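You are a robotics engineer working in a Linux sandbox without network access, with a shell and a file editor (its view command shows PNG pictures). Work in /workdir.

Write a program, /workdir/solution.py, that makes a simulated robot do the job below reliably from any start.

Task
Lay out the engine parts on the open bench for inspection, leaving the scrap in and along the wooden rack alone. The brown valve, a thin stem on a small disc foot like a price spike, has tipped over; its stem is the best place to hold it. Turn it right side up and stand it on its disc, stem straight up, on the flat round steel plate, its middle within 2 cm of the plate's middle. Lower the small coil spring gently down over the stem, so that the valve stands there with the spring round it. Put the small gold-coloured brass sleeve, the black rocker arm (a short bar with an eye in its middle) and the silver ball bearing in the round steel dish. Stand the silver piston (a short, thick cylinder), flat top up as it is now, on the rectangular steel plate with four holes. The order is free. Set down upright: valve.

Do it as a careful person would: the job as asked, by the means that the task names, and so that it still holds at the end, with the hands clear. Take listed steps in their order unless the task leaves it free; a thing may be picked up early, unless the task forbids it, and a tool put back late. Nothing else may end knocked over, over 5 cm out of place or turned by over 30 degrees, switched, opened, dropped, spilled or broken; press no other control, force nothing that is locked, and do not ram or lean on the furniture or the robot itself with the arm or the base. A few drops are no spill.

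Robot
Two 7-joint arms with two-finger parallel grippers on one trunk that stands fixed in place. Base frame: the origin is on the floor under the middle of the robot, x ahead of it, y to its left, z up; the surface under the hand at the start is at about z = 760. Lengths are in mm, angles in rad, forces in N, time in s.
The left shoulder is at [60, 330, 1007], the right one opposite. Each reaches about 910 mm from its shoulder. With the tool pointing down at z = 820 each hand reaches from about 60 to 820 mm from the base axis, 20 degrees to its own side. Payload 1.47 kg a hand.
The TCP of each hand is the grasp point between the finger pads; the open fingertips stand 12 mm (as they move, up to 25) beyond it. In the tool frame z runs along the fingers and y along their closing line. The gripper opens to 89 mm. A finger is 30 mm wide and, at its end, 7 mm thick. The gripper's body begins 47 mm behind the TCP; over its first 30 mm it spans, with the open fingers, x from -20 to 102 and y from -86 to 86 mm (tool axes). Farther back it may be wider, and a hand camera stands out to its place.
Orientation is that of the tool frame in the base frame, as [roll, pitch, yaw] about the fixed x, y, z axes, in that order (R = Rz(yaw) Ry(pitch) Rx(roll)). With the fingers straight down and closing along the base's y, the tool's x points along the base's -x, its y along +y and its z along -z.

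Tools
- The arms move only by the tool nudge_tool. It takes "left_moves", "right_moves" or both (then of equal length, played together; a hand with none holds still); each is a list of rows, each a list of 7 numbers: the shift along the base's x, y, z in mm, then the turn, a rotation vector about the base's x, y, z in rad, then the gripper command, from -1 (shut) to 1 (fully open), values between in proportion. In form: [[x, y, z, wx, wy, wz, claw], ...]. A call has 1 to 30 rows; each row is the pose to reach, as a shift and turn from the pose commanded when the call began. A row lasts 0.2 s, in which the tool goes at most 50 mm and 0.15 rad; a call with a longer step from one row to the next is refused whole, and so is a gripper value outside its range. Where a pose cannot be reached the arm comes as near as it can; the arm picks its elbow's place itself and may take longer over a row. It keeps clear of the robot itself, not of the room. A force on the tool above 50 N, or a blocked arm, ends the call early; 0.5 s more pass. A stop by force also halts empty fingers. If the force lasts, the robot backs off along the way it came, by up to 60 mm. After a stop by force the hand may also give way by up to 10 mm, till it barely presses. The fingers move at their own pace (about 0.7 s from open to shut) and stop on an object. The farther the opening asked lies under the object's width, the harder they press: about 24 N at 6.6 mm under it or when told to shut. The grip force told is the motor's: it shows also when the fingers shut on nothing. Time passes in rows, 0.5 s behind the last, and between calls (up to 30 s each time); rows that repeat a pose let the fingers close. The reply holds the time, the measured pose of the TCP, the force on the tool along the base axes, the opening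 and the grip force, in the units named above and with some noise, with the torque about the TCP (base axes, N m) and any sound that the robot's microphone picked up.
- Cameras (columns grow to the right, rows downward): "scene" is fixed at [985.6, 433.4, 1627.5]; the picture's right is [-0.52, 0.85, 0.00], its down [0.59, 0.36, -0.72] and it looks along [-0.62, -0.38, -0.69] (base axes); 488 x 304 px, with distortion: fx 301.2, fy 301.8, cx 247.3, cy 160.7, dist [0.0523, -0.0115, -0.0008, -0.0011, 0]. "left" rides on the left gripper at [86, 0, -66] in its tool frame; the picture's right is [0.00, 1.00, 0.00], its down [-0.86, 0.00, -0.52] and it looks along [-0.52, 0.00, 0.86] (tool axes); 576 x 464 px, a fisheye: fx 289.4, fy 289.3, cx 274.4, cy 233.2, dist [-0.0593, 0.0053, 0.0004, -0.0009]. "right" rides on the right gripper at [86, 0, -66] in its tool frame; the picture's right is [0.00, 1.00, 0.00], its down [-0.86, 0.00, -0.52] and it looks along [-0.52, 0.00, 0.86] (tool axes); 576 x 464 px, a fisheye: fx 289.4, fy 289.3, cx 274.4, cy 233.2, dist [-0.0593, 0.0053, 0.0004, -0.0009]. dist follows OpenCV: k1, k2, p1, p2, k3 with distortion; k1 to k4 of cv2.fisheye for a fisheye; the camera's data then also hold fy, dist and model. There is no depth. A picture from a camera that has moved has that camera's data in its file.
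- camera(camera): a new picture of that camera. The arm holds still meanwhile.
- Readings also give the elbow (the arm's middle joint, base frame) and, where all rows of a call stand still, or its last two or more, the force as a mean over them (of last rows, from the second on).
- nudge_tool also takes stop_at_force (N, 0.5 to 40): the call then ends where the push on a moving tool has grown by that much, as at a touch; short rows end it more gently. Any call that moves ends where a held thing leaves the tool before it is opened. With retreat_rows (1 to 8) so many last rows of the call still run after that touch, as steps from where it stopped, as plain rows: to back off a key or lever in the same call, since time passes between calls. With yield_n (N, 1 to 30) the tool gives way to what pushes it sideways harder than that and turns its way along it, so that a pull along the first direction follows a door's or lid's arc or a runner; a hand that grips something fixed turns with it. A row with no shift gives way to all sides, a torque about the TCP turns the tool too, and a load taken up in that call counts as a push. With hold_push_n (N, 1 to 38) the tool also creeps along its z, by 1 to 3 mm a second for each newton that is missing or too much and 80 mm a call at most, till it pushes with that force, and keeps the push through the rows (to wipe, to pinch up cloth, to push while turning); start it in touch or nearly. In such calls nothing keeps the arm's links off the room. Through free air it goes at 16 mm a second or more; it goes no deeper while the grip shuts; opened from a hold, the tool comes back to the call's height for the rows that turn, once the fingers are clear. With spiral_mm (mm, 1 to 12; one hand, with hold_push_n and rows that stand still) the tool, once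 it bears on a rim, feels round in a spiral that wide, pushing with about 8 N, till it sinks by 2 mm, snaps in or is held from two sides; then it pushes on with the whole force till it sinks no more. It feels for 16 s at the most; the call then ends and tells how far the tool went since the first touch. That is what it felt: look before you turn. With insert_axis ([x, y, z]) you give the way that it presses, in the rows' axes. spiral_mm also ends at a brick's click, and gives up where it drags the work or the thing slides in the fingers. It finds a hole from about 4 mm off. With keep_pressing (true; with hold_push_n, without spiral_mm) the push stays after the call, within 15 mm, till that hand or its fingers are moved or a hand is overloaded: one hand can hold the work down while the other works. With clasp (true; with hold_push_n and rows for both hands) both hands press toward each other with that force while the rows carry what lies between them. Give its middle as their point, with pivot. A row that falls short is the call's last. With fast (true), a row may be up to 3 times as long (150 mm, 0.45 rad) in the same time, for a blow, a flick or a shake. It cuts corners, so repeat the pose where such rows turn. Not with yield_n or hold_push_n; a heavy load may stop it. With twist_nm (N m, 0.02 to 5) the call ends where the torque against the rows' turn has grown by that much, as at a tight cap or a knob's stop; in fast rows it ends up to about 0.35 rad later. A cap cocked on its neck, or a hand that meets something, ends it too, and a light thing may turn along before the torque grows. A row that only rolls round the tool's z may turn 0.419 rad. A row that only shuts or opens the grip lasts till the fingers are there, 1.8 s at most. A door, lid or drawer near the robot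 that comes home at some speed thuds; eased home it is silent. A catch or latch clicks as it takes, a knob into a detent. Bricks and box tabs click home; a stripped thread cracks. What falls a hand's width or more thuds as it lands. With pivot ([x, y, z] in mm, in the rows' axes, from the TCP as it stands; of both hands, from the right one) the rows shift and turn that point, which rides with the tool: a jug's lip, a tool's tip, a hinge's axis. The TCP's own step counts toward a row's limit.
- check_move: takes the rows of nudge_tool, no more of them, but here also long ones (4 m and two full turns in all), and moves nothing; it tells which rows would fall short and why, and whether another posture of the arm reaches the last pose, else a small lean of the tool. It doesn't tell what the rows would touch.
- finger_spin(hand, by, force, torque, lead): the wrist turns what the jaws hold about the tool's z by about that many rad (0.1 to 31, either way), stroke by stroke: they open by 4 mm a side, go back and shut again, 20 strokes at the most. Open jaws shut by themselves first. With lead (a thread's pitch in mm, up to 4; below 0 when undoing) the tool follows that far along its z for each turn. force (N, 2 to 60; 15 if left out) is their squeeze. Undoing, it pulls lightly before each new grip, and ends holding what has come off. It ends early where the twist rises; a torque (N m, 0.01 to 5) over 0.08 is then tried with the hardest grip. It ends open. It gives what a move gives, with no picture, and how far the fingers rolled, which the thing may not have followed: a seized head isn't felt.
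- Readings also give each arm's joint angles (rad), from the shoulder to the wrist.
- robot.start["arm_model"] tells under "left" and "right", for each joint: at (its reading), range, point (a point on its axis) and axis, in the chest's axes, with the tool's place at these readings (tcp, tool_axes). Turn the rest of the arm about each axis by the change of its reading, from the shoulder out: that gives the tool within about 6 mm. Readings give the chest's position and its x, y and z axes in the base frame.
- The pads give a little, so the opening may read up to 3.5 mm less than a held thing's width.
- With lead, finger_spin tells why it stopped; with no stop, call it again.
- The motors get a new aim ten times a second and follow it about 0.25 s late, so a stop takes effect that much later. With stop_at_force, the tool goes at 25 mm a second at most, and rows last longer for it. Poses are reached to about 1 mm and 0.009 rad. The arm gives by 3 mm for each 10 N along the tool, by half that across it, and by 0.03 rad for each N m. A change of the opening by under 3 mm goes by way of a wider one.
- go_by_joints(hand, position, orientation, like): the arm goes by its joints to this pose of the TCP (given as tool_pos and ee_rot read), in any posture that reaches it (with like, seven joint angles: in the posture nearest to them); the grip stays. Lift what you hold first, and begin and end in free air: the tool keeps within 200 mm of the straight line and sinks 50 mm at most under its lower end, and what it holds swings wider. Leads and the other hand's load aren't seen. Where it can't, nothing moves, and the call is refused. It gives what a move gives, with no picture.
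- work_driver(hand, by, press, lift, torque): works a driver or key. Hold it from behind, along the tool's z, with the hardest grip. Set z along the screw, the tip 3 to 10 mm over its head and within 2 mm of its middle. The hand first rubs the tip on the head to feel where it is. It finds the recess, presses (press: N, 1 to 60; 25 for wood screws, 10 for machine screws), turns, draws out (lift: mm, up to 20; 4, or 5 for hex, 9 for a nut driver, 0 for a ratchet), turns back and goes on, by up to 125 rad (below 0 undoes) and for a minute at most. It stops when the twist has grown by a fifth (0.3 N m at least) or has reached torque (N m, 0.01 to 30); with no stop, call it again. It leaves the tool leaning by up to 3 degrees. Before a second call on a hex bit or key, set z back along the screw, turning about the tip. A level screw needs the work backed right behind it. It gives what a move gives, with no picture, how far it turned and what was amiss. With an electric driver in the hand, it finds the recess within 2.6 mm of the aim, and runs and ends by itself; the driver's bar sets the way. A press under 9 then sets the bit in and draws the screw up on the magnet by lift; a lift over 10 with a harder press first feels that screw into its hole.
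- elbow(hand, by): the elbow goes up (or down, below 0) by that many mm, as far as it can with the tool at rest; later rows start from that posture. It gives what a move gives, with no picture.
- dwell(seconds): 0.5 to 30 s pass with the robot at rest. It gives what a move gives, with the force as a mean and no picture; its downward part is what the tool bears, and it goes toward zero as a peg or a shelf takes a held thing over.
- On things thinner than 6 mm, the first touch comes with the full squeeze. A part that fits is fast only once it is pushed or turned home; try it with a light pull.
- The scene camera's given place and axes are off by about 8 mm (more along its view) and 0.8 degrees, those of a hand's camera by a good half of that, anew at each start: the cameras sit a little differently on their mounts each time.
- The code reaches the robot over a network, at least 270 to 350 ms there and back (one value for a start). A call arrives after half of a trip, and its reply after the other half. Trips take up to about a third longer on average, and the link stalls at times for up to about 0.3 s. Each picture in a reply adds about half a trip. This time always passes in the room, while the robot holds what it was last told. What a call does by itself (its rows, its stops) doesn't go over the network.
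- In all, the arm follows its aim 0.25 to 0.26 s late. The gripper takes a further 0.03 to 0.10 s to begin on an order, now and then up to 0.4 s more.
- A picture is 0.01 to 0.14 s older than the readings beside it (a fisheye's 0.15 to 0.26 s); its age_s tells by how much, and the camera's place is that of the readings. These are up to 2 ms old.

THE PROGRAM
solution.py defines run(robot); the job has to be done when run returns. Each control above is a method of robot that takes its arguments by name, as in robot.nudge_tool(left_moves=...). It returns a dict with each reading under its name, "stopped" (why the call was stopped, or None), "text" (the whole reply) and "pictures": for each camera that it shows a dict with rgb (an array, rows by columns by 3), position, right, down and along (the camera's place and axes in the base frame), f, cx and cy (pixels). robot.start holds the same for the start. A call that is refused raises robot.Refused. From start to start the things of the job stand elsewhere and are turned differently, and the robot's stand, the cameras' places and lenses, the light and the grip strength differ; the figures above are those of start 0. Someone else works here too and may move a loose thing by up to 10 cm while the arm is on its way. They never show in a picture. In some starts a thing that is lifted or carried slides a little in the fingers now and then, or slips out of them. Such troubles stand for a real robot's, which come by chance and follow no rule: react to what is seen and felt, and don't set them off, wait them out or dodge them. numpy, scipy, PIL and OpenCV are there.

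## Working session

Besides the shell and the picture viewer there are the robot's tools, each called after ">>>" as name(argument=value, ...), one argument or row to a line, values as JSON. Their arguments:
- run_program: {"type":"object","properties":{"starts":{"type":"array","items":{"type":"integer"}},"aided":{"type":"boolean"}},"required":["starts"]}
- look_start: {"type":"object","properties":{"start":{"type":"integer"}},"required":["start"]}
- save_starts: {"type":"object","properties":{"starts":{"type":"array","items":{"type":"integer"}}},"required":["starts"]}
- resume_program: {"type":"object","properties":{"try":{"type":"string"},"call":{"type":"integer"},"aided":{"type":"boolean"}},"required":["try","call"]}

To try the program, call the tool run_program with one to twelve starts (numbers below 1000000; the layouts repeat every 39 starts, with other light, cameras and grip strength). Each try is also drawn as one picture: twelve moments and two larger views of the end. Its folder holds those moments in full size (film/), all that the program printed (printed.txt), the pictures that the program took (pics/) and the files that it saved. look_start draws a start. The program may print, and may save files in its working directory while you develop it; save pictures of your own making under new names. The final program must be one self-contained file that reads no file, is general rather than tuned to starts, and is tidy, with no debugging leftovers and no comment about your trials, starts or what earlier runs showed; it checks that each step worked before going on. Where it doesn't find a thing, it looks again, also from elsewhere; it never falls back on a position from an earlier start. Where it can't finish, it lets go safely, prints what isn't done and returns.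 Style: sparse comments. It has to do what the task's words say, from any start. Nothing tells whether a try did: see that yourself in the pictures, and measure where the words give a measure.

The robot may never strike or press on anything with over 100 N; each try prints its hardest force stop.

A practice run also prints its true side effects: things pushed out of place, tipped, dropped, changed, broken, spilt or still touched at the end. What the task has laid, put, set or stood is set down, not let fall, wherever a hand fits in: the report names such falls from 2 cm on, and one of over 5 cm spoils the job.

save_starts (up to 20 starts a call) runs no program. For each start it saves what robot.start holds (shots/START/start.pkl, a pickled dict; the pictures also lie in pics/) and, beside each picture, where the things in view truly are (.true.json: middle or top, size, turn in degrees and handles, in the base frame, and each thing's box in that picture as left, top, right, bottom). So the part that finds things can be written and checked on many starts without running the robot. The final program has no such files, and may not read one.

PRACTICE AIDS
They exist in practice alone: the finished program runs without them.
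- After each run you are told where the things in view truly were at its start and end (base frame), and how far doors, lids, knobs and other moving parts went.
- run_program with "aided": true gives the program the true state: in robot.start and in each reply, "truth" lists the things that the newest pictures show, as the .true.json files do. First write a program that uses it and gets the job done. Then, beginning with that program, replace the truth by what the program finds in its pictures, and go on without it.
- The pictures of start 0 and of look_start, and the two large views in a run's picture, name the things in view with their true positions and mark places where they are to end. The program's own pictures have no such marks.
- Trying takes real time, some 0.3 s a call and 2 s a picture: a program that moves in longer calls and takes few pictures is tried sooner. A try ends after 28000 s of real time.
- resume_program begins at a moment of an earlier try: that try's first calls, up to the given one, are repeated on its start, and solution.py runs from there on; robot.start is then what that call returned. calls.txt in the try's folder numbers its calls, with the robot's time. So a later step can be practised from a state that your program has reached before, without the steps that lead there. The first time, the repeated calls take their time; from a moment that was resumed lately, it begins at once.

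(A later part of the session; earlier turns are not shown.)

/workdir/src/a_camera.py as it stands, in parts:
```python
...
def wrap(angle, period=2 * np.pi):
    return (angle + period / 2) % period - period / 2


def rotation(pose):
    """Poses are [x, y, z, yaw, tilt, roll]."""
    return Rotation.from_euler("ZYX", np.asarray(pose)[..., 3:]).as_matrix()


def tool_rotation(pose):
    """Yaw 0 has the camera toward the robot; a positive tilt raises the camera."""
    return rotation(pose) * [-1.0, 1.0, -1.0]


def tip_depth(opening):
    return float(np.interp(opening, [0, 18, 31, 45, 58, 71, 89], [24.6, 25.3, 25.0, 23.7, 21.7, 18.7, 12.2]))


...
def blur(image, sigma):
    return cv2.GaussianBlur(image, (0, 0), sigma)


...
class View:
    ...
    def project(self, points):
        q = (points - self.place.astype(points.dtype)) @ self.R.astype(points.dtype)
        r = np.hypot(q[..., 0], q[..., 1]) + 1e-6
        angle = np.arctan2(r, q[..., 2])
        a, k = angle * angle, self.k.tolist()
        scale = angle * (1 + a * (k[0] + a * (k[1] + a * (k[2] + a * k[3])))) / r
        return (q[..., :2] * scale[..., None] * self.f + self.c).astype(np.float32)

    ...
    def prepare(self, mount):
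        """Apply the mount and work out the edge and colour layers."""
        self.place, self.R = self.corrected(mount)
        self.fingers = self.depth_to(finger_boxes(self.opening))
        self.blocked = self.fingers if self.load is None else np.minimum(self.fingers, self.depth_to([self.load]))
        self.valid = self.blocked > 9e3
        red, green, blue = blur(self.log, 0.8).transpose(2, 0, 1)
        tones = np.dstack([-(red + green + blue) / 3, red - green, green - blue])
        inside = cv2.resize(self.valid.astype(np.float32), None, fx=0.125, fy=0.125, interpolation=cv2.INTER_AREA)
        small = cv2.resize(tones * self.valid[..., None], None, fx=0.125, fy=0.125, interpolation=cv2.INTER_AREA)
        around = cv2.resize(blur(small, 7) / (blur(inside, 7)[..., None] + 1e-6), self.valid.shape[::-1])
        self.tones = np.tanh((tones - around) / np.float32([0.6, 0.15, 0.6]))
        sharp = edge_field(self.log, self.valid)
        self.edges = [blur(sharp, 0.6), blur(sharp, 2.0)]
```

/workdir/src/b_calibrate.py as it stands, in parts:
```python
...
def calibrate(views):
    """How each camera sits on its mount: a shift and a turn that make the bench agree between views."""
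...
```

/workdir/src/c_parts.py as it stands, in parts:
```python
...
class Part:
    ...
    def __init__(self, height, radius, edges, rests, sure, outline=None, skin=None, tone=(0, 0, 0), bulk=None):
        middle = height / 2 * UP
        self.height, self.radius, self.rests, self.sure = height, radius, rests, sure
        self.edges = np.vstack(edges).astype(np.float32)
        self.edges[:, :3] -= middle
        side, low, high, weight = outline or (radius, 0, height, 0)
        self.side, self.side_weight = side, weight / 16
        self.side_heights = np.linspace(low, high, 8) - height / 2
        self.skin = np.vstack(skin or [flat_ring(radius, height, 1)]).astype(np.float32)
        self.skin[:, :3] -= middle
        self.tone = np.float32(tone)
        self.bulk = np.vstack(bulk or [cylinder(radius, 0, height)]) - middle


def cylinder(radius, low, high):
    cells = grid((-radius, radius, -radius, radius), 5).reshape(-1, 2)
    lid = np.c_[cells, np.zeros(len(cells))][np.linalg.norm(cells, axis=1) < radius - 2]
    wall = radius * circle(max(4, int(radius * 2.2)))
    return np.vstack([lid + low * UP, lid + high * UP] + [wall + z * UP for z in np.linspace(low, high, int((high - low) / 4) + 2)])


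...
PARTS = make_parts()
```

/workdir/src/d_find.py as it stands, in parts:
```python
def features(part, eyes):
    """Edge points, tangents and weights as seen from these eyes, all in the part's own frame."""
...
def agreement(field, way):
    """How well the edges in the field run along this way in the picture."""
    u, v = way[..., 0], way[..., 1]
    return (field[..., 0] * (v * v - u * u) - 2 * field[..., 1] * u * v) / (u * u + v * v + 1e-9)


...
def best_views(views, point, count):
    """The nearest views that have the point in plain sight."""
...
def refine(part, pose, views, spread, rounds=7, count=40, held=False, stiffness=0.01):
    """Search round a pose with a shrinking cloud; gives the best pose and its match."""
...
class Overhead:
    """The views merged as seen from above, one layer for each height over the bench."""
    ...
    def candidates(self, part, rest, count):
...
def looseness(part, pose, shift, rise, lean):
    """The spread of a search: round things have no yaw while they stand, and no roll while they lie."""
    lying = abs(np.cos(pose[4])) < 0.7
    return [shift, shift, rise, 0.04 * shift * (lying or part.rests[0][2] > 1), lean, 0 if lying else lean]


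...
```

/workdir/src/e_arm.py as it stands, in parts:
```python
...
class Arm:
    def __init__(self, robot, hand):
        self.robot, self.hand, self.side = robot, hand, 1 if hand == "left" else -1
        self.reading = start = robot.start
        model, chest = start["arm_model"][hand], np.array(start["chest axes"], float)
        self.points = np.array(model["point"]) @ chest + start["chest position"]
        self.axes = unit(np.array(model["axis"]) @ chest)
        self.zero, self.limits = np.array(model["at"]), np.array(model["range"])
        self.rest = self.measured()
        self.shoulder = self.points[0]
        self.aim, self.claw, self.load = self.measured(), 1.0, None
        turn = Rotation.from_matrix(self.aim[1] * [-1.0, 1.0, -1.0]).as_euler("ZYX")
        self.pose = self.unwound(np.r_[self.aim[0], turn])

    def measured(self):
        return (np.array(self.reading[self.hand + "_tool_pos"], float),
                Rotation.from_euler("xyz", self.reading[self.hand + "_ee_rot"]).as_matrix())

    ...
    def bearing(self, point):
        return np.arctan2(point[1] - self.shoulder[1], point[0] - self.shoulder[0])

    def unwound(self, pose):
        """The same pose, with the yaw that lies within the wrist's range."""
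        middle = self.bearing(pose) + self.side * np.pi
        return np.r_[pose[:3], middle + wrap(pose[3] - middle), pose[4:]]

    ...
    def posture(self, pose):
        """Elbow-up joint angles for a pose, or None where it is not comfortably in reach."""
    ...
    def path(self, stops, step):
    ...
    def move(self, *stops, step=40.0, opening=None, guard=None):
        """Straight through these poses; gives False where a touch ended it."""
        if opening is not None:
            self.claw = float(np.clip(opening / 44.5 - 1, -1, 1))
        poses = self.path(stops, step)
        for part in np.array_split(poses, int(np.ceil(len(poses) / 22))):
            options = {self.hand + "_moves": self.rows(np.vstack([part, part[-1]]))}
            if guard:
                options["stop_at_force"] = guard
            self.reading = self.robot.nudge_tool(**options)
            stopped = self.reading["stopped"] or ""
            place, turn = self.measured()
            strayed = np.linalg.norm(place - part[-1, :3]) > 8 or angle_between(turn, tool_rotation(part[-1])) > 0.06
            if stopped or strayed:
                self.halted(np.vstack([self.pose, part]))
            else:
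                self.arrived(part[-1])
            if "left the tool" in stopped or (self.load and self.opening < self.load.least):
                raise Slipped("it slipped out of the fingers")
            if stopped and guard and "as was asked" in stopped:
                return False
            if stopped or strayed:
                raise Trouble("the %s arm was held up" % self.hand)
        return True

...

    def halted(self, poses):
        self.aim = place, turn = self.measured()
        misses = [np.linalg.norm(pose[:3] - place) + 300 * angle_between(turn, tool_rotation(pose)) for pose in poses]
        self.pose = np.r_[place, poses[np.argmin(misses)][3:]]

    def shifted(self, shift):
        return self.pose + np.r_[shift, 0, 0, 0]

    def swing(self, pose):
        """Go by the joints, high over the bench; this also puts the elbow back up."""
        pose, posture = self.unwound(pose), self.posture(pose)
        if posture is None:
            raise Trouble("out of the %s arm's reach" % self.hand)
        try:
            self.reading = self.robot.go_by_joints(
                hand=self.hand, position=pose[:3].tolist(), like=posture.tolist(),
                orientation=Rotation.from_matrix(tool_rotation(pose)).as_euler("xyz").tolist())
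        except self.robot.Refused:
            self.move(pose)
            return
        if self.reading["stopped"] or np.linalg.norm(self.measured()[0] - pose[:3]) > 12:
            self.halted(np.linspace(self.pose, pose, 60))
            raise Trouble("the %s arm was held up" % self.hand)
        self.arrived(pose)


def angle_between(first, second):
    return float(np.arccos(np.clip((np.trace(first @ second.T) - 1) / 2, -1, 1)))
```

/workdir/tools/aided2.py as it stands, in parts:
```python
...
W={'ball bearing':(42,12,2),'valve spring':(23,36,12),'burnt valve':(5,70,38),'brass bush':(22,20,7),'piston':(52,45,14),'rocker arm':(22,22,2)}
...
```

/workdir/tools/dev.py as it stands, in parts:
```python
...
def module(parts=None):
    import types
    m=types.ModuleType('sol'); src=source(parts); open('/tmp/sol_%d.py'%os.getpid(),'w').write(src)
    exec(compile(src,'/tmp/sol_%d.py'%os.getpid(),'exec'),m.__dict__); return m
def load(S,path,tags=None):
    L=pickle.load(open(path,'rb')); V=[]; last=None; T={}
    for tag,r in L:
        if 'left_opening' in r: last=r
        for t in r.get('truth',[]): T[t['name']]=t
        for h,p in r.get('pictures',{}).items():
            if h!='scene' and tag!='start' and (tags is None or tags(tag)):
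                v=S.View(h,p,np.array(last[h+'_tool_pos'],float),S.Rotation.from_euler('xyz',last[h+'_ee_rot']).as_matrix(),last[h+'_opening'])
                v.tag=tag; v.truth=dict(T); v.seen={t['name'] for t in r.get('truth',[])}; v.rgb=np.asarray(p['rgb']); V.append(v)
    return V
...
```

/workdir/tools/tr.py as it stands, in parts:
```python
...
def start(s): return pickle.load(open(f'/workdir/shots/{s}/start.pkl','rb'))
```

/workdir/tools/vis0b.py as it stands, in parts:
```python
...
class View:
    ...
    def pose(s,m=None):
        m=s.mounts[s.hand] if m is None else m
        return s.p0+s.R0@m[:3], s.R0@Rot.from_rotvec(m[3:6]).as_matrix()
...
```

```bash
cd /workdir && df -h . | tail -1 && du -sh runs && cat > tools/proxy.py <<'EOF'
import pickle, sys, time, traceback
NM={'dish':'steel parts dish','sump plate':'sump plate','round plate':'thrust plate','piston':'piston','bearing':'ball bearing','sleeve':'brass bush','rocker':'rocker arm','valve':'burnt valve','spring':'valve spring'}
class Proxy:
    def __init__(s,robot):
        s.r=robot; s.Refused=robot.Refused; s.start=robot.start; s.tag='start'; s.log=[]; s.T={}; s.last=robot.start; s.out=open('notes.txt','w'); s.keep(robot.start); s.tag=''; s.hook=None
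    def say(s,*a): print('%6.1f'%s.last['t'],*a,file=s.out,flush=True)
    def keep(s,rep):
        for t in rep.get('truth',[]): s.T[t['name']]=t
        if 'left_opening' in rep: s.last=rep
        r=dict(rep)
        if 'pictures' in r: r['pictures']={h:{k:v for k,v in p.items() if k!='rgb'} for h,p in r['pictures'].items()}
        s.log.append((s.tag,r))
    def __getattr__(s,name):
        f=getattr(s.r,name)
        def call(**kw):
            if s.hook: kw=s.hook(name,kw) or kw
            try: rep=f(**kw)
            except s.Refused as e: s.say('REFUSED',name,e); raise
            s.keep(rep)
            odd=[l for l in rep['text'].split('\n') if ('out of reach' in l or 'sound' in l or 'blocked' in l)]
            if name!='check_move' and (odd or (rep.get('stopped') and 'as was asked' not in rep['stopped'])): s.say('  !',name,rep.get('stopped'),odd)
            return rep
        return call
    def save(s): pickle.dump(s.log,open('log.pkl','wb'))
EOF
cat > tools/mess.py <<'EOF'
GRIP={'valve':(5,40,70),'spring':(23,12,36),'sleeve':(22,4,20),'piston':(52,14,45),'rocker':(22,2,18)}
def mess(P,arms,names,seed):
    rng=np.random.default_rng(seed)
    def park(a):
        if a.pose[2]<950: a.move(a.shifted([0,0,960-a.pose[2]]))
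        a.swing(np.array([260,470*a.side,1080,2.6*a.side,0,0]))
    for a in arms: park(a)
    for n in names:
        w,tip,H=GRIP[n]; P.camera(camera='scene'); t=P.T[NM[n]]; c=np.array(t['centre'])
        others=[(np.array(u['centre'][:2]),max(u['size'][:2])/2,u['foot_top_z'][1]) for m,u in P.T.items() if 'size' in u and m!=NM[n]]+[(np.array([590,-60.]),75,770)]
        a=min(arms,key=lambda a:np.linalg.norm(c[:2]-a.shoulder[:2]))
        if t['tilt']>10: continue
        ys=[np.radians(t['yaw'])+np.pi/2*(n=='rocker')*0] if n=='rocker' else np.arange(0,np.pi,0.2)
        y=max(ys,key=lambda y:min(np.linalg.norm(c[:2]+sg*np.array([-np.sin(y),np.cos(y)])*(w/2+15)-o)-r for o,r,_ in others for sg in(1,-1)))
        mid=a.bearing(c)+a.side*2.6; y=mid+wrap(y-mid,np.pi); z=t['foot_top_z'][0]+tip+tip_depth(w)
        g=np.array([c[0],c[1],z,y,0,0])
        if a.posture(g) is None: continue
        best=None
        for k in range(400):
            p=a.unwound(np.array([rng.uniform(330,620),rng.uniform(-330,330),760+48,rng.uniform(0,6.28),1.25,0]))
            back=np.array([np.cos(p[3]),np.sin(p[3])])
            cl=min([np.linalg.norm(p[:2]-back*40-o)-r-35 for o,r,_ in others]+[np.linalg.norm(p[:2]+back*d-o)-r-70 for o,r,top in others for d in(0,60,120,200) if top>775])
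            if cl>0 and a.posture(p) is not None and abs(p[3]-y)<2.5 and (best is None or cl>best[0]): best=(min(cl,25),p)
        if best is None: continue
        p=best[1]
        try:
            a.swing(g+[0,0,960-z,0,0,0]); a.move(g+[0,0,70,0,0,0],opening=w+18); P.camera(camera=a.hand); a.move(g,guard=8); P.camera(camera=a.hand)
            if np.linalg.norm(c-P.T[NM[n]]['centre'])>4: park(a); continue
            a.move(g,opening=0); a.move(g+[0,0,160,0,0,0]); a.swing(p+[0,0,170,0,0,0]); a.move(p+[0,0,20,0,0,0])
            a.move(p+[0,0,-25,0,0,0],guard=3,step=4); a.move(a.pose,opening=w+25); a.move(a.shifted([0,0,60]),step=15)
        except Trouble as e: P.say('mess',n,e)
        a.move(a.pose,opening=89); park(a); P.camera(camera='scene'); P.say('mess',n,P.T[NM[n]])
EOF
cat > tools/collect.py <<'EOF'
def run(robot):
    P=Proxy(robot); L,R=arms=[Arm(P,'left'),Arm(P,'right')]
    mess(P,arms,['valve','piston','spring','sleeve'],int(abs(robot.start['left_tool_pos'][0])*10))
    SV={L:[(380,130,1000,.3,.2),(330,400,990,1.2,.3),(500,440,990,2.1,.4),(700,360,990,3.1,.5),(740,120,990,2.9,.5),(540,170,990,2.4,.5)],
       R:[(380,-360,1000,-.7,.3),(330,-100,990,-.6,.3),(480,-40,990,-1.6,.4),(660,-140,990,-2.9,.5),(540,-340,990,-2.6,.5),(380,-300,990,-3.4,.5)]}
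    for a in arms:
        for p in SV[a]:
            try: a.swing(np.r_[p,0.])
            except Trouble as e: P.say(p,e); continue
            P.say(a.hand,p,np.round(a.measured()[0]-p[:3],1),a.reading[a.hand+'_joint angles']); P.tag='survey'; P.camera(camera=a.hand); P.tag=''
        a.swing(np.array([260,470*a.side,1080,2.6*a.side,0,0]))
    for a in arms:
        for n in ('valve','piston','spring','sleeve'):
            c=np.array(P.T[NM[n]]['centre'])
            if min(arms,key=lambda a:np.linalg.norm(c[:2]-a.shoulder[:2])) is not a or c[2]<750: continue
            try:
                for k,dy in enumerate((2.2,3.8)):
                    y=a.bearing(c)+a.side*dy; g=np.array([c[0]+30*np.cos(y),c[1]+30*np.sin(y),885,y,0,0])
                    if k==0: a.swing(g+[0,0,75,0,0,0])
                    a.move(g); P.tag='hover '+NM[n]; P.camera(camera=a.hand); P.tag=''
            except Trouble as e: P.say(n,e)
            a.move(a.shifted([0,0,75]))
        a.swing(np.array([260,470*a.side,1080,2.6*a.side,0,0]))
    P.save()
EOF
cat src/a_camera.py src/e_arm.py tools/proxy.py tools/mess.py tools/collect.py > solution.py
```

```text
/dev/vda        252G  2.9G   79G   4% /
1.4G	runs
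```

>>> run_program(
  starts=[41,43,47,48,52,58],
  aided=true,
)

```text
start 41: the program ran to its end; ended at 215 s after 119 calls; force stops 0; side effects: valve tipped; piston tipped; piston was dropped, not set down; picture: runs/008_start41/film.png
truly, at the start (base frame, mm): burnt valve middle [407.0, -20.0, 795.0], turned -90.0 degrees; thrust plate middle [324.0, 23.0, 763.0], turned 178.0 degrees; valve spring middle [579.0, -304.0, 778.0], turned 175.0 degrees; brass bush middle [423.0, 22.0, 770.0], turned -120.0 degrees; steel parts dish middle [329.0, 163.0, 773.0], turned 126.0 degrees; rocker arm middle [455.0, 390.0, 771.0], turned -8.0 degrees; piston middle [542.0, 69.0, 782.0], turned -15.0 degrees; sump plate middle [487.0, 209.0, 764.0], turned -62.0 degrees; ball bearing middle [543.0, -248.0, 766.0], turned 13.0 degrees
truly, at the end (base frame, mm): burnt valve middle [316.0, -115.0, 768.0], turned 86.0 degrees; thrust plate middle [324.0, 23.0, 763.0], turned 178.0 degrees; valve spring middle [590.0, -307.0, 771.0], turned -156.0 degrees; brass bush middle [620.0, 315.0, 771.0], turned -17.0 degrees; steel parts dish middle [329.0, 163.0, 773.0], turned 126.0 degrees; rocker arm middle [455.0, 390.0, 771.0], turned -8.0 degrees; piston middle [371.0, -299.0, 782.0], turned 154.0 degrees; sump plate middle [487.0, 209.0, 764.0], turned -62.0 degrees; ball bearing middle [543.0, -248.0, 766.0], turned 13.0 degrees
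truly, parts that move: carton flap turns from 0 (shut) to 150 (open) degrees: -0 at the start, -0 to -0 on the way, -0 at the end

start 43: the program ran to its end; ended at 231 s after 122 calls; force stops 0; side effects: valve tipped; piston tipped; picture: runs/008_start43/film.png
truly, at the start (base frame, mm): burnt valve middle [457.0, -70.0, 795.0], turned -90.0 degrees; thrust plate middle [388.0, 34.0, 763.0], turned -31.0 degrees; valve spring middle [677.0, -324.0, 778.0], turned 46.0 degrees; brass bush middle [325.0, -156.0, 770.0], turned 41.0 degrees; steel parts dish middle [405.0, 244.0, 773.0], turned -65.0 degrees; rocker arm middle [412.0, 425.0, 771.0], turned 67.0 degrees; piston middle [531.0, -54.0, 782.0], turned -178.0 degrees; sump plate middle [655.0, 235.0, 764.0], turned -122.0 degrees; ball bearing middle [502.0, -394.0, 766.0], turned 104.0 degrees
truly, at the end (base frame, mm): burnt valve middle [436.0, -146.0, 768.0], turned 41.0 degrees; thrust plate middle [388.0, 34.0, 763.0], turned -31.0 degrees; valve spring middle [613.0, -278.0, 771.0], turned 24.0 degrees; brass bush middle [399.0, -48.0, 771.0], turned -131.0 degrees; steel parts dish middle [405.0, 244.0, 773.0], turned -65.0 degrees; rocker arm middle [412.0, 425.0, 771.0], turned 67.0 degrees; piston middle [580.0, 316.0, 787.0], turned -176.0 degrees; sump plate middle [655.0, 235.0, 764.0], turned -122.0 degrees; ball bearing middle [502.0, -394.0, 766.0], turned 104.0 degrees; alternator pulley middle [297.0, 866.0, 878.0], turned to -0.0 degrees (shut 0.0, open 360.0)
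truly, parts that move: alternator pulley turns from 0 (shut) to 360 (open) degrees: -0 at the start, -0 to -0 on the way, -0 at the end; carton flap turns from 0 (shut) to 150 (open) degrees: -0 at the start, -0 to -0 on the way, -0 at the end; degreaser spray bottle trigger turns from 0 (shut) to 20 (open) degrees: -0 at the start, -0 to -0 on the way, -0 at the end

start 47: the program ran to its end; ended at 225 s after 124 calls; force stops 0; side effects: valve tipped; piston tipped; picture: runs/008_start47/film.png
truly, at the start (base frame, mm): burnt valve middle [407.0, -20.0, 795.0], turned -90.0 degrees; thrust plate middle [337.0, 57.0, 763.0], turned 142.0 degrees; valve spring middle [543.0, -205.0, 778.0], turned -61.0 degrees; brass bush middle [330.0, -93.0, 770.0], turned -61.0 degrees; steel parts dish middle [547.0, 250.0, 773.0], turned -11.0 degrees; rocker arm middle [415.0, 411.0, 771.0], turned 110.0 degrees; piston middle [454.0, 123.0, 782.0], turned -128.0 degrees; sump plate middle [692.0, 245.0, 764.0], turned -103.0 degrees; ball bearing middle [578.0, -353.0, 766.0], turned -154.0 degrees
truly, at the end (base frame, mm): burnt valve middle [347.0, -225.0, 768.0], turned -167.0 degrees; thrust plate middle [337.0, 57.0, 763.0], turned 142.0 degrees; valve spring middle [358.0, 300.0, 771.0], turned -49.0 degrees; brass bush middle [402.0, 81.0, 770.0], turned 38.0 degrees; steel parts dish middle [547.0, 250.0, 773.0], turned -11.0 degrees; rocker arm middle [415.0, 411.0, 771.0], turned 110.0 degrees; piston middle [411.0, -145.0, 787.0], turned 160.0 degrees; sump plate middle [692.0, 245.0, 764.0], turned -103.0 degrees; ball bearing middle [578.0, -353.0, 766.0], turned -154.0 degrees
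truly, parts that move: degreaser spray bottle trigger turns from 0 (shut) to 20 (open) degrees: -0 at the start, -0 to -0 on the way, -0 at the end; carton flap turns from 0 (shut) to 150 (open) degrees: -0 at the start, -0 to -0 on the way, -0 at the end

start 48: the program crashed; ended at 58 s after 29 calls; force stops 0; side effects: valve tipped; piston tipped; picture: runs/008_start48/film.png
truly, at the start (base frame, mm): burnt valve middle [407.0, -20.0, 795.0], turned -90.0 degrees; thrust plate middle [397.0, 45.0, 763.0], turned -38.0 degrees; valve spring middle [491.0, -197.0, 778.0], turned -71.0 degrees; brass bush middle [472.0, 130.0, 770.0], turned 21.0 degrees; steel parts dish middle [428.0, 248.0, 773.0], turned 17.0 degrees; rocker arm middle [359.0, 473.0, 771.0], turned 162.0 degrees; piston middle [597.0, 111.0, 782.0], turned 101.0 degrees; sump plate middle [681.0, 271.0, 764.0], turned -106.0 degrees; ball bearing middle [347.0, -134.0, 766.0], turned -65.0 degrees
truly, at the end (base frame, mm): burnt valve middle [313.0, 34.0, 768.0], turned -123.0 degrees; thrust plate middle [397.0, 45.0, 763.0], turned -38.0 degrees; valve spring middle [491.0, -197.0, 778.0], turned -71.0 degrees; brass bush middle [472.0, 130.0, 770.0], turned 21.0 degrees; steel parts dish middle [428.0, 248.0, 773.0], turned 17.0 degrees; rocker arm middle [359.0, 473.0, 771.0], turned 162.0 degrees; piston middle [799.0, 119.0, 786.0], turned -162.0 degrees; sump plate middle [681.0, 271.0, 764.0], turned -106.0 degrees; ball bearing middle [347.0, -134.0, 766.0], turned -65.0 degrees; drive sprocket middle [570.0, -20.0, 764.0], turned -90.0 degrees
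Traceback (most recent call last):
  File "solution.py", line 329, in run
    mess(P,arms,['valve','piston','spring','sleeve'],int(abs(robot.start['left_tool_pos'][0])*10))
    ~~~~^^^^^^^^^^^^^^^^^^^^^^^^^^^^^^^^^^^^^^^^^^^^^^^^^^^^^^^^^^^^^^^^^^^^^^^^^^^^^^^^^^^^^^^^^^
  File "solution.py", line 326, in mess
    a.move(a.pose,opening=89); park(a); P.camera(camera='scene'); P.say('mess',n,P.T[NM[n]])
    ~~~~~~^^^^^^^^^^^^^^^^^^^
  File "solution.py", line 220, in move
    self.reading = self.robot.nudge_tool(**options)
                   ~~~~~~~~~~~~~~~~~~~~~^^^^^^^^^^^
  File "solution.py", line 287, in call
    try: rep=f(**kw)
             ~^^^^^^
Refused: row 1 steps farther than a row can; nothing moved

start 52: the program crashed; ended at 30 s after 14 calls; force stops 0; side effects: valve tipped; degreaser is still touched; valve was dropped, not set down; picture: runs/008_start52/film.png
truly, at the start (base frame, mm): burnt valve middle [407.0, -20.0, 795.0], turned -90.0 degrees; thrust plate middle [386.0, 121.0, 763.0], turned -149.0 degrees; valve spring middle [306.0, -17.0, 778.0], turned 25.0 degrees; brass bush middle [360.0, -155.0, 770.0], turned 171.0 degrees; steel parts dish middle [463.0, 313.0, 773.0], turned 34.0 degrees; rocker arm middle [394.0, 465.0, 771.0], turned 120.0 degrees; piston middle [512.0, 106.0, 782.0], turned -175.0 degrees; sump plate middle [681.0, 251.0, 764.0], turned 114.0 degrees; ball bearing middle [444.0, -248.0, 766.0], turned 65.0 degrees
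truly, at the end (base frame, mm): burnt valve middle [682.0, -210.0, 768.0], turned 29.0 degrees; thrust plate middle [386.0, 121.0, 763.0], turned -149.0 degrees; valve spring middle [306.0, -17.0, 778.0], turned 25.0 degrees; brass bush middle [360.0, -155.0, 770.0], turned 171.0 degrees; steel parts dish middle [463.0, 313.0, 773.0], turned 34.0 degrees; rocker arm middle [394.0, 465.0, 771.0], turned 120.0 degrees; piston middle [512.0, 106.0, 782.0], turned -175.0 degrees; sump plate middle [681.0, 251.0, 764.0], turned 114.0 degrees; ball bearing middle [444.0, -248.0, 766.0], turned 65.0 degrees; grease tin middle [740.0, -260.0, 780.0], turned -90.0 degrees; degreaser spray bottle middle [753.0, -500.0, 895.0], turned 110.0 degrees; wire brush middle [860.0, -300.0, 780.0], turned -87.0 degrees; drive sprocket middle [570.0, -20.0, 764.0], turned -90.0 degrees; club hammer middle [777.0, -36.0, 778.0], turned -132.0 degrees; paint brush middle [935.0, -250.0, 768.0], turned -85.0 degrees
Traceback (most recent call last):
  File "solution.py", line 329, in run
    mess(P,arms,['valve','piston','spring','sleeve'],int(abs(robot.start['left_tool_pos'][0])*10))
    ~~~~^^^^^^^^^^^^^^^^^^^^^^^^^^^^^^^^^^^^^^^^^^^^^^^^^^^^^^^^^^^^^^^^^^^^^^^^^^^^^^^^^^^^^^^^^^
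  File "solution.py", line 326, in mess
    a.move(a.pose,opening=89); park(a); P.camera(camera='scene'); P.say('mess',n,P.T[NM[n]])
    ~~~~~~^^^^^^^^^^^^^^^^^^^
  File "solution.py", line 233, in move
    raise Trouble("the %s arm was held up" % self.hand)
<run_path>.Trouble: the right arm was held up

start 58: the program ran to its end; ended at 231 s after 123 calls; force stops 0; side effects: valve tipped; piston tipped; picture: runs/008_start58/film.png
truly, at the start (base frame, mm): burnt valve middle [457.0, -70.0, 795.0], turned -90.0 degrees; thrust plate middle [371.0, 99.0, 763.0], turned 62.0 degrees; valve spring middle [363.0, -96.0, 778.0], turned -108.0 degrees; brass bush middle [532.0, -39.0, 770.0], turned -162.0 degrees; steel parts dish middle [568.0, 91.0, 773.0], turned -75.0 degrees; rocker arm middle [473.0, 252.0, 771.0], turned -10.0 degrees; piston middle [643.0, 256.0, 782.0], turned 146.0 degrees; sump plate middle [780.0, 209.0, 764.0], turned 132.0 degrees; ball bearing middle [494.0, -99.0, 766.0], turned -91.0 degrees
truly, at the end (base frame, mm): burnt valve middle [324.0, -293.0, 768.0], turned -167.0 degrees; thrust plate middle [371.0, 99.0, 763.0], turned 62.0 degrees; valve spring middle [398.0, -78.0, 771.0], turned -149.0 degrees; brass bush middle [497.0, -241.0, 771.0], turned -13.0 degrees; steel parts dish middle [568.0, 91.0, 773.0], turned -75.0 degrees; rocker arm middle [473.0, 252.0, 771.0], turned -10.0 degrees; piston middle [329.0, 274.0, 787.0], turned -165.0 degrees; sump plate middle [780.0, 209.0, 764.0], turned 132.0 degrees; ball bearing middle [494.0, -99.0, 766.0], turned -91.0 degrees; alternator pulley middle [297.0, 866.0, 878.0], turned to -0.0 degrees (shut 0.0, open 360.0)
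truly, parts that move: alternator pulley turns from 0 (shut) to 360 (open) degrees: -0 at the start, -0 to -0 on the way, -0 at the end; top drawer slides from 0 (shut) to 340 (open) mm: 0 at the start, 0 to 0 on the way, 0 at the end; carton flap turns from 0 (shut) to 150 (open) degrees: -0 at the start, -0 to -0 on the way, -0 at the end
```

```bash
cd /workdir && for s in 52 48 41; do echo "### $s"; cut -c1-330 runs/008_start$s/notes.txt; done; cut -c1-260 runs/008_start52/calls.txt | tail -8; grep -h "mess" runs/008_start{43,47,58}/notes.txt | cut -c1-200
```

```text
### 52
  21.1 REFUSED go_by_joints it found no way there; nothing moved
  28.1   ! nudge_tool stopped in row 3 (right hand): the arm was blocked (hand on something outside); the commanded pose is now the measured one ['stopped in row 3 (right hand): the arm was blocked (hand on something outside); the commanded pose is now the measured one']
  28.1 mess valve the right arm was held up
### 48
  38.0 mess valve {'name': 'burnt valve', 'centre': [313.0, 34.0, 768.0], 'size': [25.0, 24.0, 70.0], 'yaw': -123.0, 'tilt': 98, 'foot_top_z': [747.0, 788.0]}
  57.1   ! go_by_joints stopped (left hand): the held thing left the tool; the commanded pose is now the measured one []
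  57.1 mess piston the left arm was held up
  57.1 REFUSED nudge_tool row 1 steps farther than a row can; nothing moved
### 41
  36.8 mess valve {'name': 'burnt valve', 'centre': [316.0, -115.0, 768.0], 'size': [25.0, 24.0, 70.0], 'yaw': 86.0, 'tilt': 98, 'foot_top_z': [747.0, 788.0]}
  50.9 REFUSED go_by_joints it found no way there; nothing moved
  57.2   ! nudge_tool None ['left hand out of reach, approached as far as the arm can: row 1 (row 1: the arm would meet the other arm; short by 37.0 mm and 0.0 rad)']
  57.2 mess piston the left arm was held up
  63.2 mess piston {'name': 'piston', 'centre': [371.0, -299.0, 782.0], 'size': [53.0, 53.0, 45.0], 'yaw': 154.0, 'tilt': 180, 'foot_top_z': [760.0, 805.0]}
  97.6 mess spring {'name': 'valve spring', 'centre': [590.0, -307.0, 771.0], 'size': [23.0, 23.0, 36.0], 'yaw': -156.0, 'tilt': 90, 'foot_top_z': [756.0, 786.0]}
 131.2 mess sleeve {'name': 'brass bush', 'centre': [620.0, 315.0, 771.0], 'size': [22.0, 22.0, 20.0], 'yaw': -17.0, 'tilt': 90, 'foot_top_z': [755.0, 787.0]}
 134.2 left (380, 130, 1000, 0.3, 0.2) [-0.4 -0.3 -0.4] [0.459, -0.216, 0.016, 2.157, 0.143, 1.347, -2.407]
 136.8 left (330, 400, 990, 1.2, 0.3) [-0.1  0.3  0. ] [-0.454, -0.503, 0.017, 2.428, 0.218, 1.44, -2.433]
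 139.2 left (500, 440, 990, 2.1, 0.4) [ 0.   0.4 -0.1] [-0.436, -0.106, 0.01, 2.14, 0.449, 1.11, -1.672]
 142.3 left (700, 360, 990, 3.1, 0.5) [ 0.7  0.1 -0.2] [-0.035, 0.248, -0.023, 1.855, 0.103, 0.545, -0.171]
 144.1 left (740, 120, 990, 2.9, 0.5) [ 0.4 -0.1  0. ] [0.276, 0.487, 0.038, 1.506, -0.087, 0.653, 0.117]
 146.7 left (540, 170, 990, 2.4, 0.5) [-0.2  0.   0.4] [0.257, -0.161, 0.009, 2.313, 0.412, 0.581, -0.777]
 152.0 right (380, -360, 1000, -0.7, 0.3) [ 0.1 -0.1 -0.5] [-0.162, -0.304, -0.033, 2.231, 0.134, 1.48, -2.663]
 154.4 right (330, -100, 990, -0.6, 0.3) [-0.5  0.6 -0.5] [0.532, -0.311, 0.003, 2.292, 0.283, 1.302, -2.1]
 156.8 right (480, -40, 990, -1.6, 0.4) [ 0.2  0.2 -0.2] [0.447, -0.016, 0.03, 2.072, 0.44, 0.934, -1.304]
 159.9 right (660, -140, 990, -2.9, 0.5) [ 0.7 -0.4 -0.2] [0.356, 0.211, -0.045, 1.906, -0.051, 0.529, 0.113]
 162.6 right (540, -340, 990, -2.6, 0.5) [-0.4 -0.1  0.4] [-0.089, -0.227, -0.024, 2.361, 0.494, 0.658, -0.995]
 165.8 right (380, -300, 990, -3.4, 0.5) [-0.4 -0.1  0. ] [0.19, -0.927, 0.017, 2.857, -0.291, 0.78, 0.627]
6 13.4 s camera
7 17.5 s nudge_tool
8 17.8 s camera
9 19.3 s nudge_tool
10 21.1 s nudge_tool
11 26.8 s nudge_tool
12 28.1 s nudge_tool
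13 29.4 s nudge_tool
  39.2 mess valve {'name': 'burnt valve', 'centre': [436.0, -146.0, 768.0], 'size': [25.0, 24.0, 70.0], 'yaw': 41.0, 'tilt': 98, 'foot_top_z': [746.0, 789.0]}
  72.3 mess piston {'name': 'piston', 'centre': [580.0, 316.0, 787.0], 'size': [53.0, 53.0, 45.0], 'yaw': -176.0, 'tilt': 90, 'foot_top_z': [757.0, 816.0]}
 108.2 mess spring {'name': 'valve spring', 'centre': [613.0, -278.0, 771.0], 'size': [23.0, 23.0, 36.0], 'yaw': 24.0, 'tilt': 90, 'foot_top_z': [756.0, 786.0]}
 142.5 mess sleeve {'name': 'brass bush', 'centre': [399.0, -48.0, 771.0], 'size': [22.0, 22.0, 20.0], 'yaw': -131.0, 'tilt': 90, 'foot_top_z': [757.0, 785.0]}
  37.2 mess valve {'name': 'burnt valve', 'centre': [347.0, -225.0, 768.0], 'size': [25.0, 24.0, 70.0], 'yaw': -167.0, 'tilt': 98, 'foot_top_z': [746.0, 789.0]}
  69.4 mess piston {'name': 'piston', 'centre': [411.0, -145.0, 787.0], 'size': [53.0, 53.0, 45.0], 'yaw': 160.0, 'tilt': 90, 'foot_top_z': [755.0, 818.0]}
 105.0 mess spring {'name': 'valve spring', 'centre': [358.0, 300.0, 771.0], 'size': [23.0, 23.0, 36.0], 'yaw': -49.0, 'tilt': 90, 'foot_top_z': [756.0, 786.0]}
 141.3 mess sleeve {'name': 'brass bush', 'centre': [402.0, 81.0, 770.0], 'size': [22.0, 22.0, 20.0], 'yaw': 38.0, 'tilt': 180, 'foot_top_z': [760.0, 780.0]}
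  36.2 mess valve {'name': 'burnt valve', 'centre': [324.0, -293.0, 768.0], 'size': [25.0, 24.0, 70.0], 'yaw': -167.0, 'tilt': 98, 'foot_top_z': [746.0, 789.0]}
  73.9 mess piston {'name': 'piston', 'centre': [329.0, 274.0, 787.0], 'size': [53.0, 53.0, 45.0], 'yaw': -165.0, 'tilt': 90, 'foot_top_z': [753.0, 820.0]}
 109.3 mess spring {'name': 'valve spring', 'centre': [398.0, -78.0, 771.0], 'size': [23.0, 23.0, 36.0], 'yaw': -149.0, 'tilt': 90, 'foot_top_z': [756.0, 786.0]}
 145.4 mess sleeve {'name': 'brass bush', 'centre': [497.0, -241.0, 771.0], 'size': [22.0, 22.0, 20.0], 'yaw': -13.0, 'tilt': 90, 'foot_top_z': [758.0, 784.0]}
```

View /workdir/runs/008_start52/film.png

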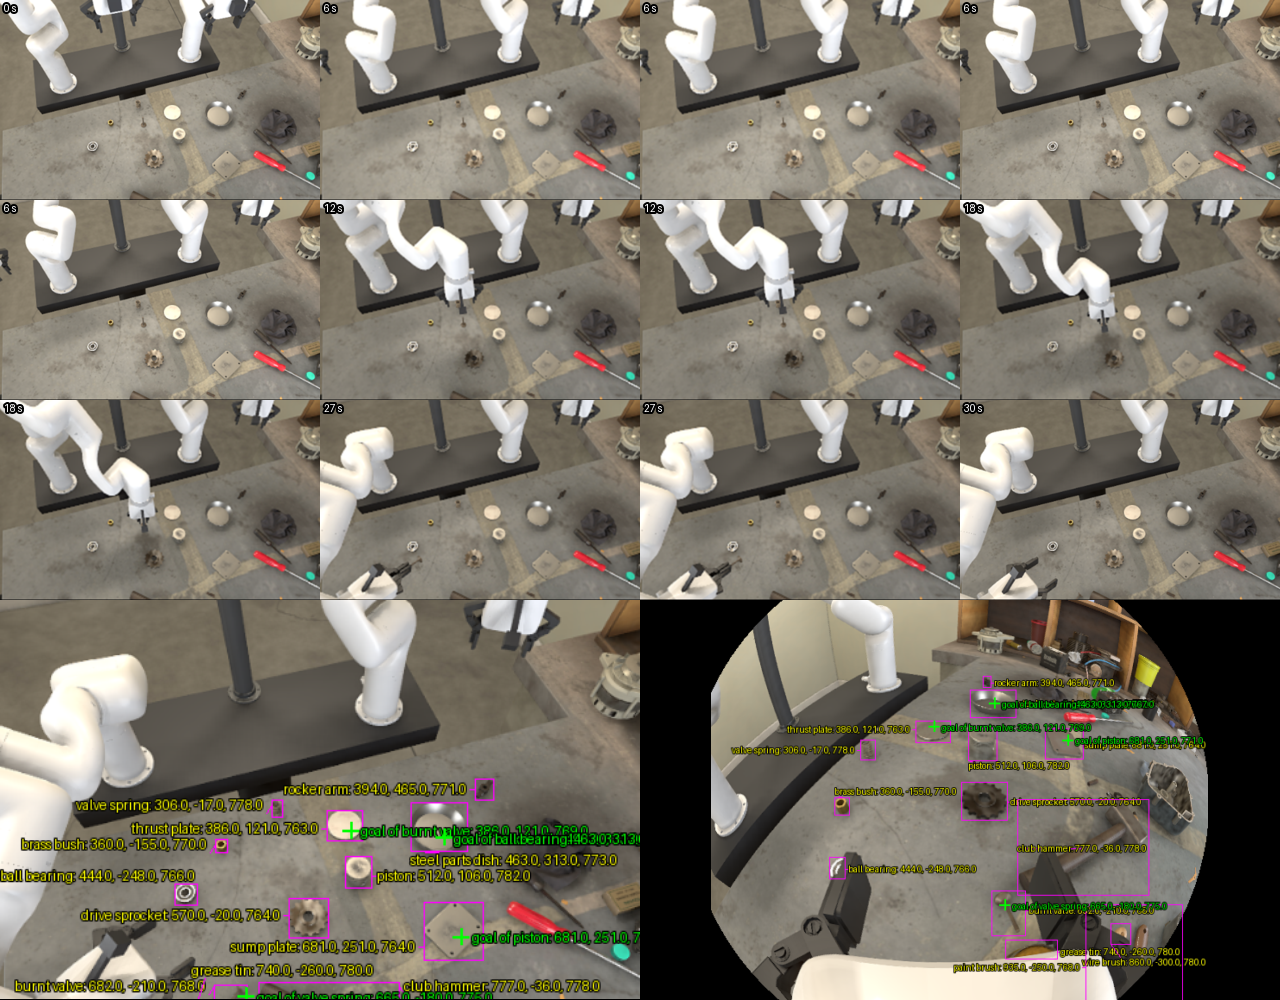

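```bash
cd /workdir && python3 - <<'EOF'
s=open('src/e_arm.py').read()
s=s.replace("""    def halted(self, poses):
        self.aim = place, turn = self.measured()
        misses = [np.linalg.norm(pose[:3] - place) + 300 * angle_between(turn, tool_rotation(pose)) for pose in poses]
        self.pose = np.r_[place, poses[np.argmin(misses)][3:]]
""","""    def halted(self):
        self.aim = place, turn = self.measured()
        self.pose = self.unwound(np.r_[place, Rotation.from_matrix(turn * [-1.0, 1.0, -1.0]).as_euler("ZYX")])
""")
s=s.replace("self.halted(np.vstack([self.pose, part]))","self.halted()").replace("self.halted(np.linspace(self.pose, pose, 60))","self.halted()")
s=s.replace("""        self.aim, self.claw, self.load = self.measured(), 1.0, None
        turn = Rotation.from_matrix(self.aim[1] * [-1.0, 1.0, -1.0]).as_euler("ZYX")
        self.pose = self.unwound(np.r_[self.aim[0], turn])
""","""        self.claw, self.load = 1.0, None
        self.halted()
""")
open('src/e_arm.py','w').write(s)
s=open('tools/dev.py').read()
s=s.replace("""    L=pickle.load(open(path,'rb')); V=[]; last=None; T={}
""","""    L=pickle.load(open(path,'rb')); V=[]; last=None; T={}
    pics=[f for f in sorted(glob.glob(os.path.dirname(path)+'/pics/*.png'),key=lambda f:int(os.path.basename(f).split('_')[0])) if not os.path.basename(f).startswith('000')]; k=-1
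""")
s=s.replace("""            if h!='scene' and tag!='start' and (tags is None or tags(tag)):
""","""            if tag!='start': k+=1
            if h!='scene' and tag!='start' and (tags is None or tags(tag)):
                if 'rgb' not in p: assert h in pics[k].split('/')[-1]; p=dict(p,rgb=cv2.imread(pics[k])[:,:,::-1].copy())
""")
s+="""NM={'dish':'steel parts dish','sump plate':'sump plate','round plate':'thrust plate','piston':'piston','bearing':'ball bearing','sleeve':'brass bush','rocker':'rocker arm','valve':'burnt valve','spring':'valve spring'}
"""
open('tools/dev.py','w').write(s)
s=open('src/c_parts.py').read()
s=s.replace("""        self.bulk = np.vstack(bulk or [cylinder(radius, 0, height)]) - middle
""","""        self.pieces = [piece - middle for piece in bulk or [cylinder(radius, 0, height)]]
        self.bulk = np.vstack(self.pieces)
""")
open('src/c_parts.py','w').write(s)
s=open('src/a_camera.py').read()
s=s.replace("""        self.edges = [blur(sharp, 0.6), blur(sharp, 2.0)]
""","""        self.edges = [blur(sharp, 0.6), blur(sharp, 2.0)]
""")
open('src/a_camera.py','w').write(s)
EOF
cat > tools/cal2.py <<'EOF'
import sys; sys.path.insert(0,'/workdir/tools')
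from dev import *
S=module('ab'); C=pickle.load(open('mounts2.pkl','rb'))
for f in sorted(glob.glob(sys.argv[1])):
    V=load(S,f,lambda t:t=='survey'); t=time.time(); C[f]=S.calibrate(V)
    print(f,len(V),'%.1f'%(time.time()-t),*[np.round(m*[1,1,1,1e3,1e3,1e3],1) for m in C[f].values()])
pickle.dump(C,open('mounts2.pkl','wb'))
EOF
python3 tools/cal2.py 'runs/008_*/log.pkl'
cat > tools/feat.py <<'EOF'
import sys; sys.path.insert(0,'/workdir/tools')
from dev import *
S=module('abcd'); C=pickle.load(open('mounts2.pkl','rb'))
FN='edge low halo_e halo_d halo_w halo_g halo_ad halo_aw halo_ag in_e in_d in_w in_g'.split()
def feats(part,pose,views):
    R=S.rotation(pose); F=[];W=[]; num=0;den=0
    for v in views:
        eye=(v.place-pose[:3])@R; pts,tan,w,skin=S.features(part,eye[None]); P=pts@R.T.astype('f4')+pose[:3].astype('f4'); px=v.project(P)
        clear=cv2.remap(v.blocked,px,None,0)>9e3; fit=S.agreement(cv2.remap(v.edges[0],px,None,1),v.project(P+tan@R.T.astype('f4'))-px)
        d=np.linalg.norm(eye); q=(100/d)**2; num=num+(w*clear*fit*q)[0]; den=den+(w*clear*q)[0]
        m=np.ones(v.valid.shape,np.uint8)
        for piece in part.pieces: cv2.fillConvexPoly(m,cv2.convexHull(np.round(v.project(piece@R.T+pose[:3])).astype(np.int32)),0)
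        gap=cv2.distanceTransform(m,cv2.DIST_L2,3)*d/v.f[0]; halo=(gap>3)&(gap<11)&v.valid; ins=(m==0)&v.valid
        if halo.sum()<10 or ins.sum()<10: continue
        mag=np.linalg.norm(v.edges[0],axis=-1)
        F.append(np.r_[mag[halo].mean(),v.tones[halo].mean(0),abs(v.tones[halo]).mean(0),mag[ins].mean(),v.tones[ins].mean(0)]); W.append(q*(w*clear).sum()/w.sum())
    if not F: return None
    k=np.cumsum(den)/den.sum(); g=np.minimum((k*10-1e-6).astype(int),9); gs=np.sort(np.bincount(g,num,10)/(np.bincount(g,den,10)+1e-9))
    return np.r_[num.sum()/den.sum(),gs[:4].mean(),np.average(F,0,W)]
def one(f):
    s=int(f.split('start')[1].split('/')[0]); V=load(S,f,lambda t:t=='survey')
    for v in V: v.prepare(C[f][v.hand])
    O=S.Overhead(V,S.AREA); T=V[-1].truth; out=[]
    for n,p in S.PARTS.items():
        t=T[NM[n]]; c=np.array(t['centre'])
        for ri,rest in enumerate(p.rests):
            for rank,pose in enumerate(O.candidates(p,rest,25)):
                views=S.best_views(V,pose[:3],5)
                if not views: continue
                pose,sc=S.refine(p,pose,views,S.looseness(p,pose,2.5,3,0),5,24); F=feats(p,pose,views)
                dt=abs(np.degrees(pose[4])-t['tilt']); dt=min(dt,abs(180-dt)) if n in('sleeve','spring') else dt
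                d=np.linalg.norm(pose[:2]-c[:2]); lab=1 if d<5 and dt<30 else 0 if d>30 else -1
                if F is not None: out.append((s,n,ri,rank,lab,pose,sc,F))
    return out
if __name__=='__main__':
    from multiprocessing import Pool
    cv2.setNumThreads(1)
    with Pool(2) as P: R=sum(P.map(one,list(C)[::-1][:int(sys.argv[1])],1),[])
    pickle.dump(R,open('/tmp/feat.pkl','wb'))
EOF
export OMP_NUM_THREADS=1 OPENBLAS_NUM_THREADS=1; time python3 tools/feat.py 16
```

```text
runs/008_start41/log.pkl 12 3.0 [ 2.1 -2.3  5.1 -3.3  5.9 -1.4] [ -0.6   1.9   5.5   2.7  -4.7 -12.7]
runs/008_start43/log.pkl 12 3.5 [-0.5  2.3 -5.4 -3.9 -2.4  4.8] [  2.2   5.4  10.8  -3.2   0.4 -10.2]
runs/008_start47/log.pkl 12 3.4 [  2.1   1.5   7.3  -6.4 -10.   -2.8] [ 4.2 -1.1 -1.4 -1.   2.8 -1.2]
runs/008_start58/log.pkl 12 2.5 [  5.4   1.2   4.6 -17.6   1.9  -7. ] [ 0.2 -0.8  2.4  2.2 -1.1 -7.6]
real	8m38.282s
user	16m52.652s
sys	0m3.160s
```

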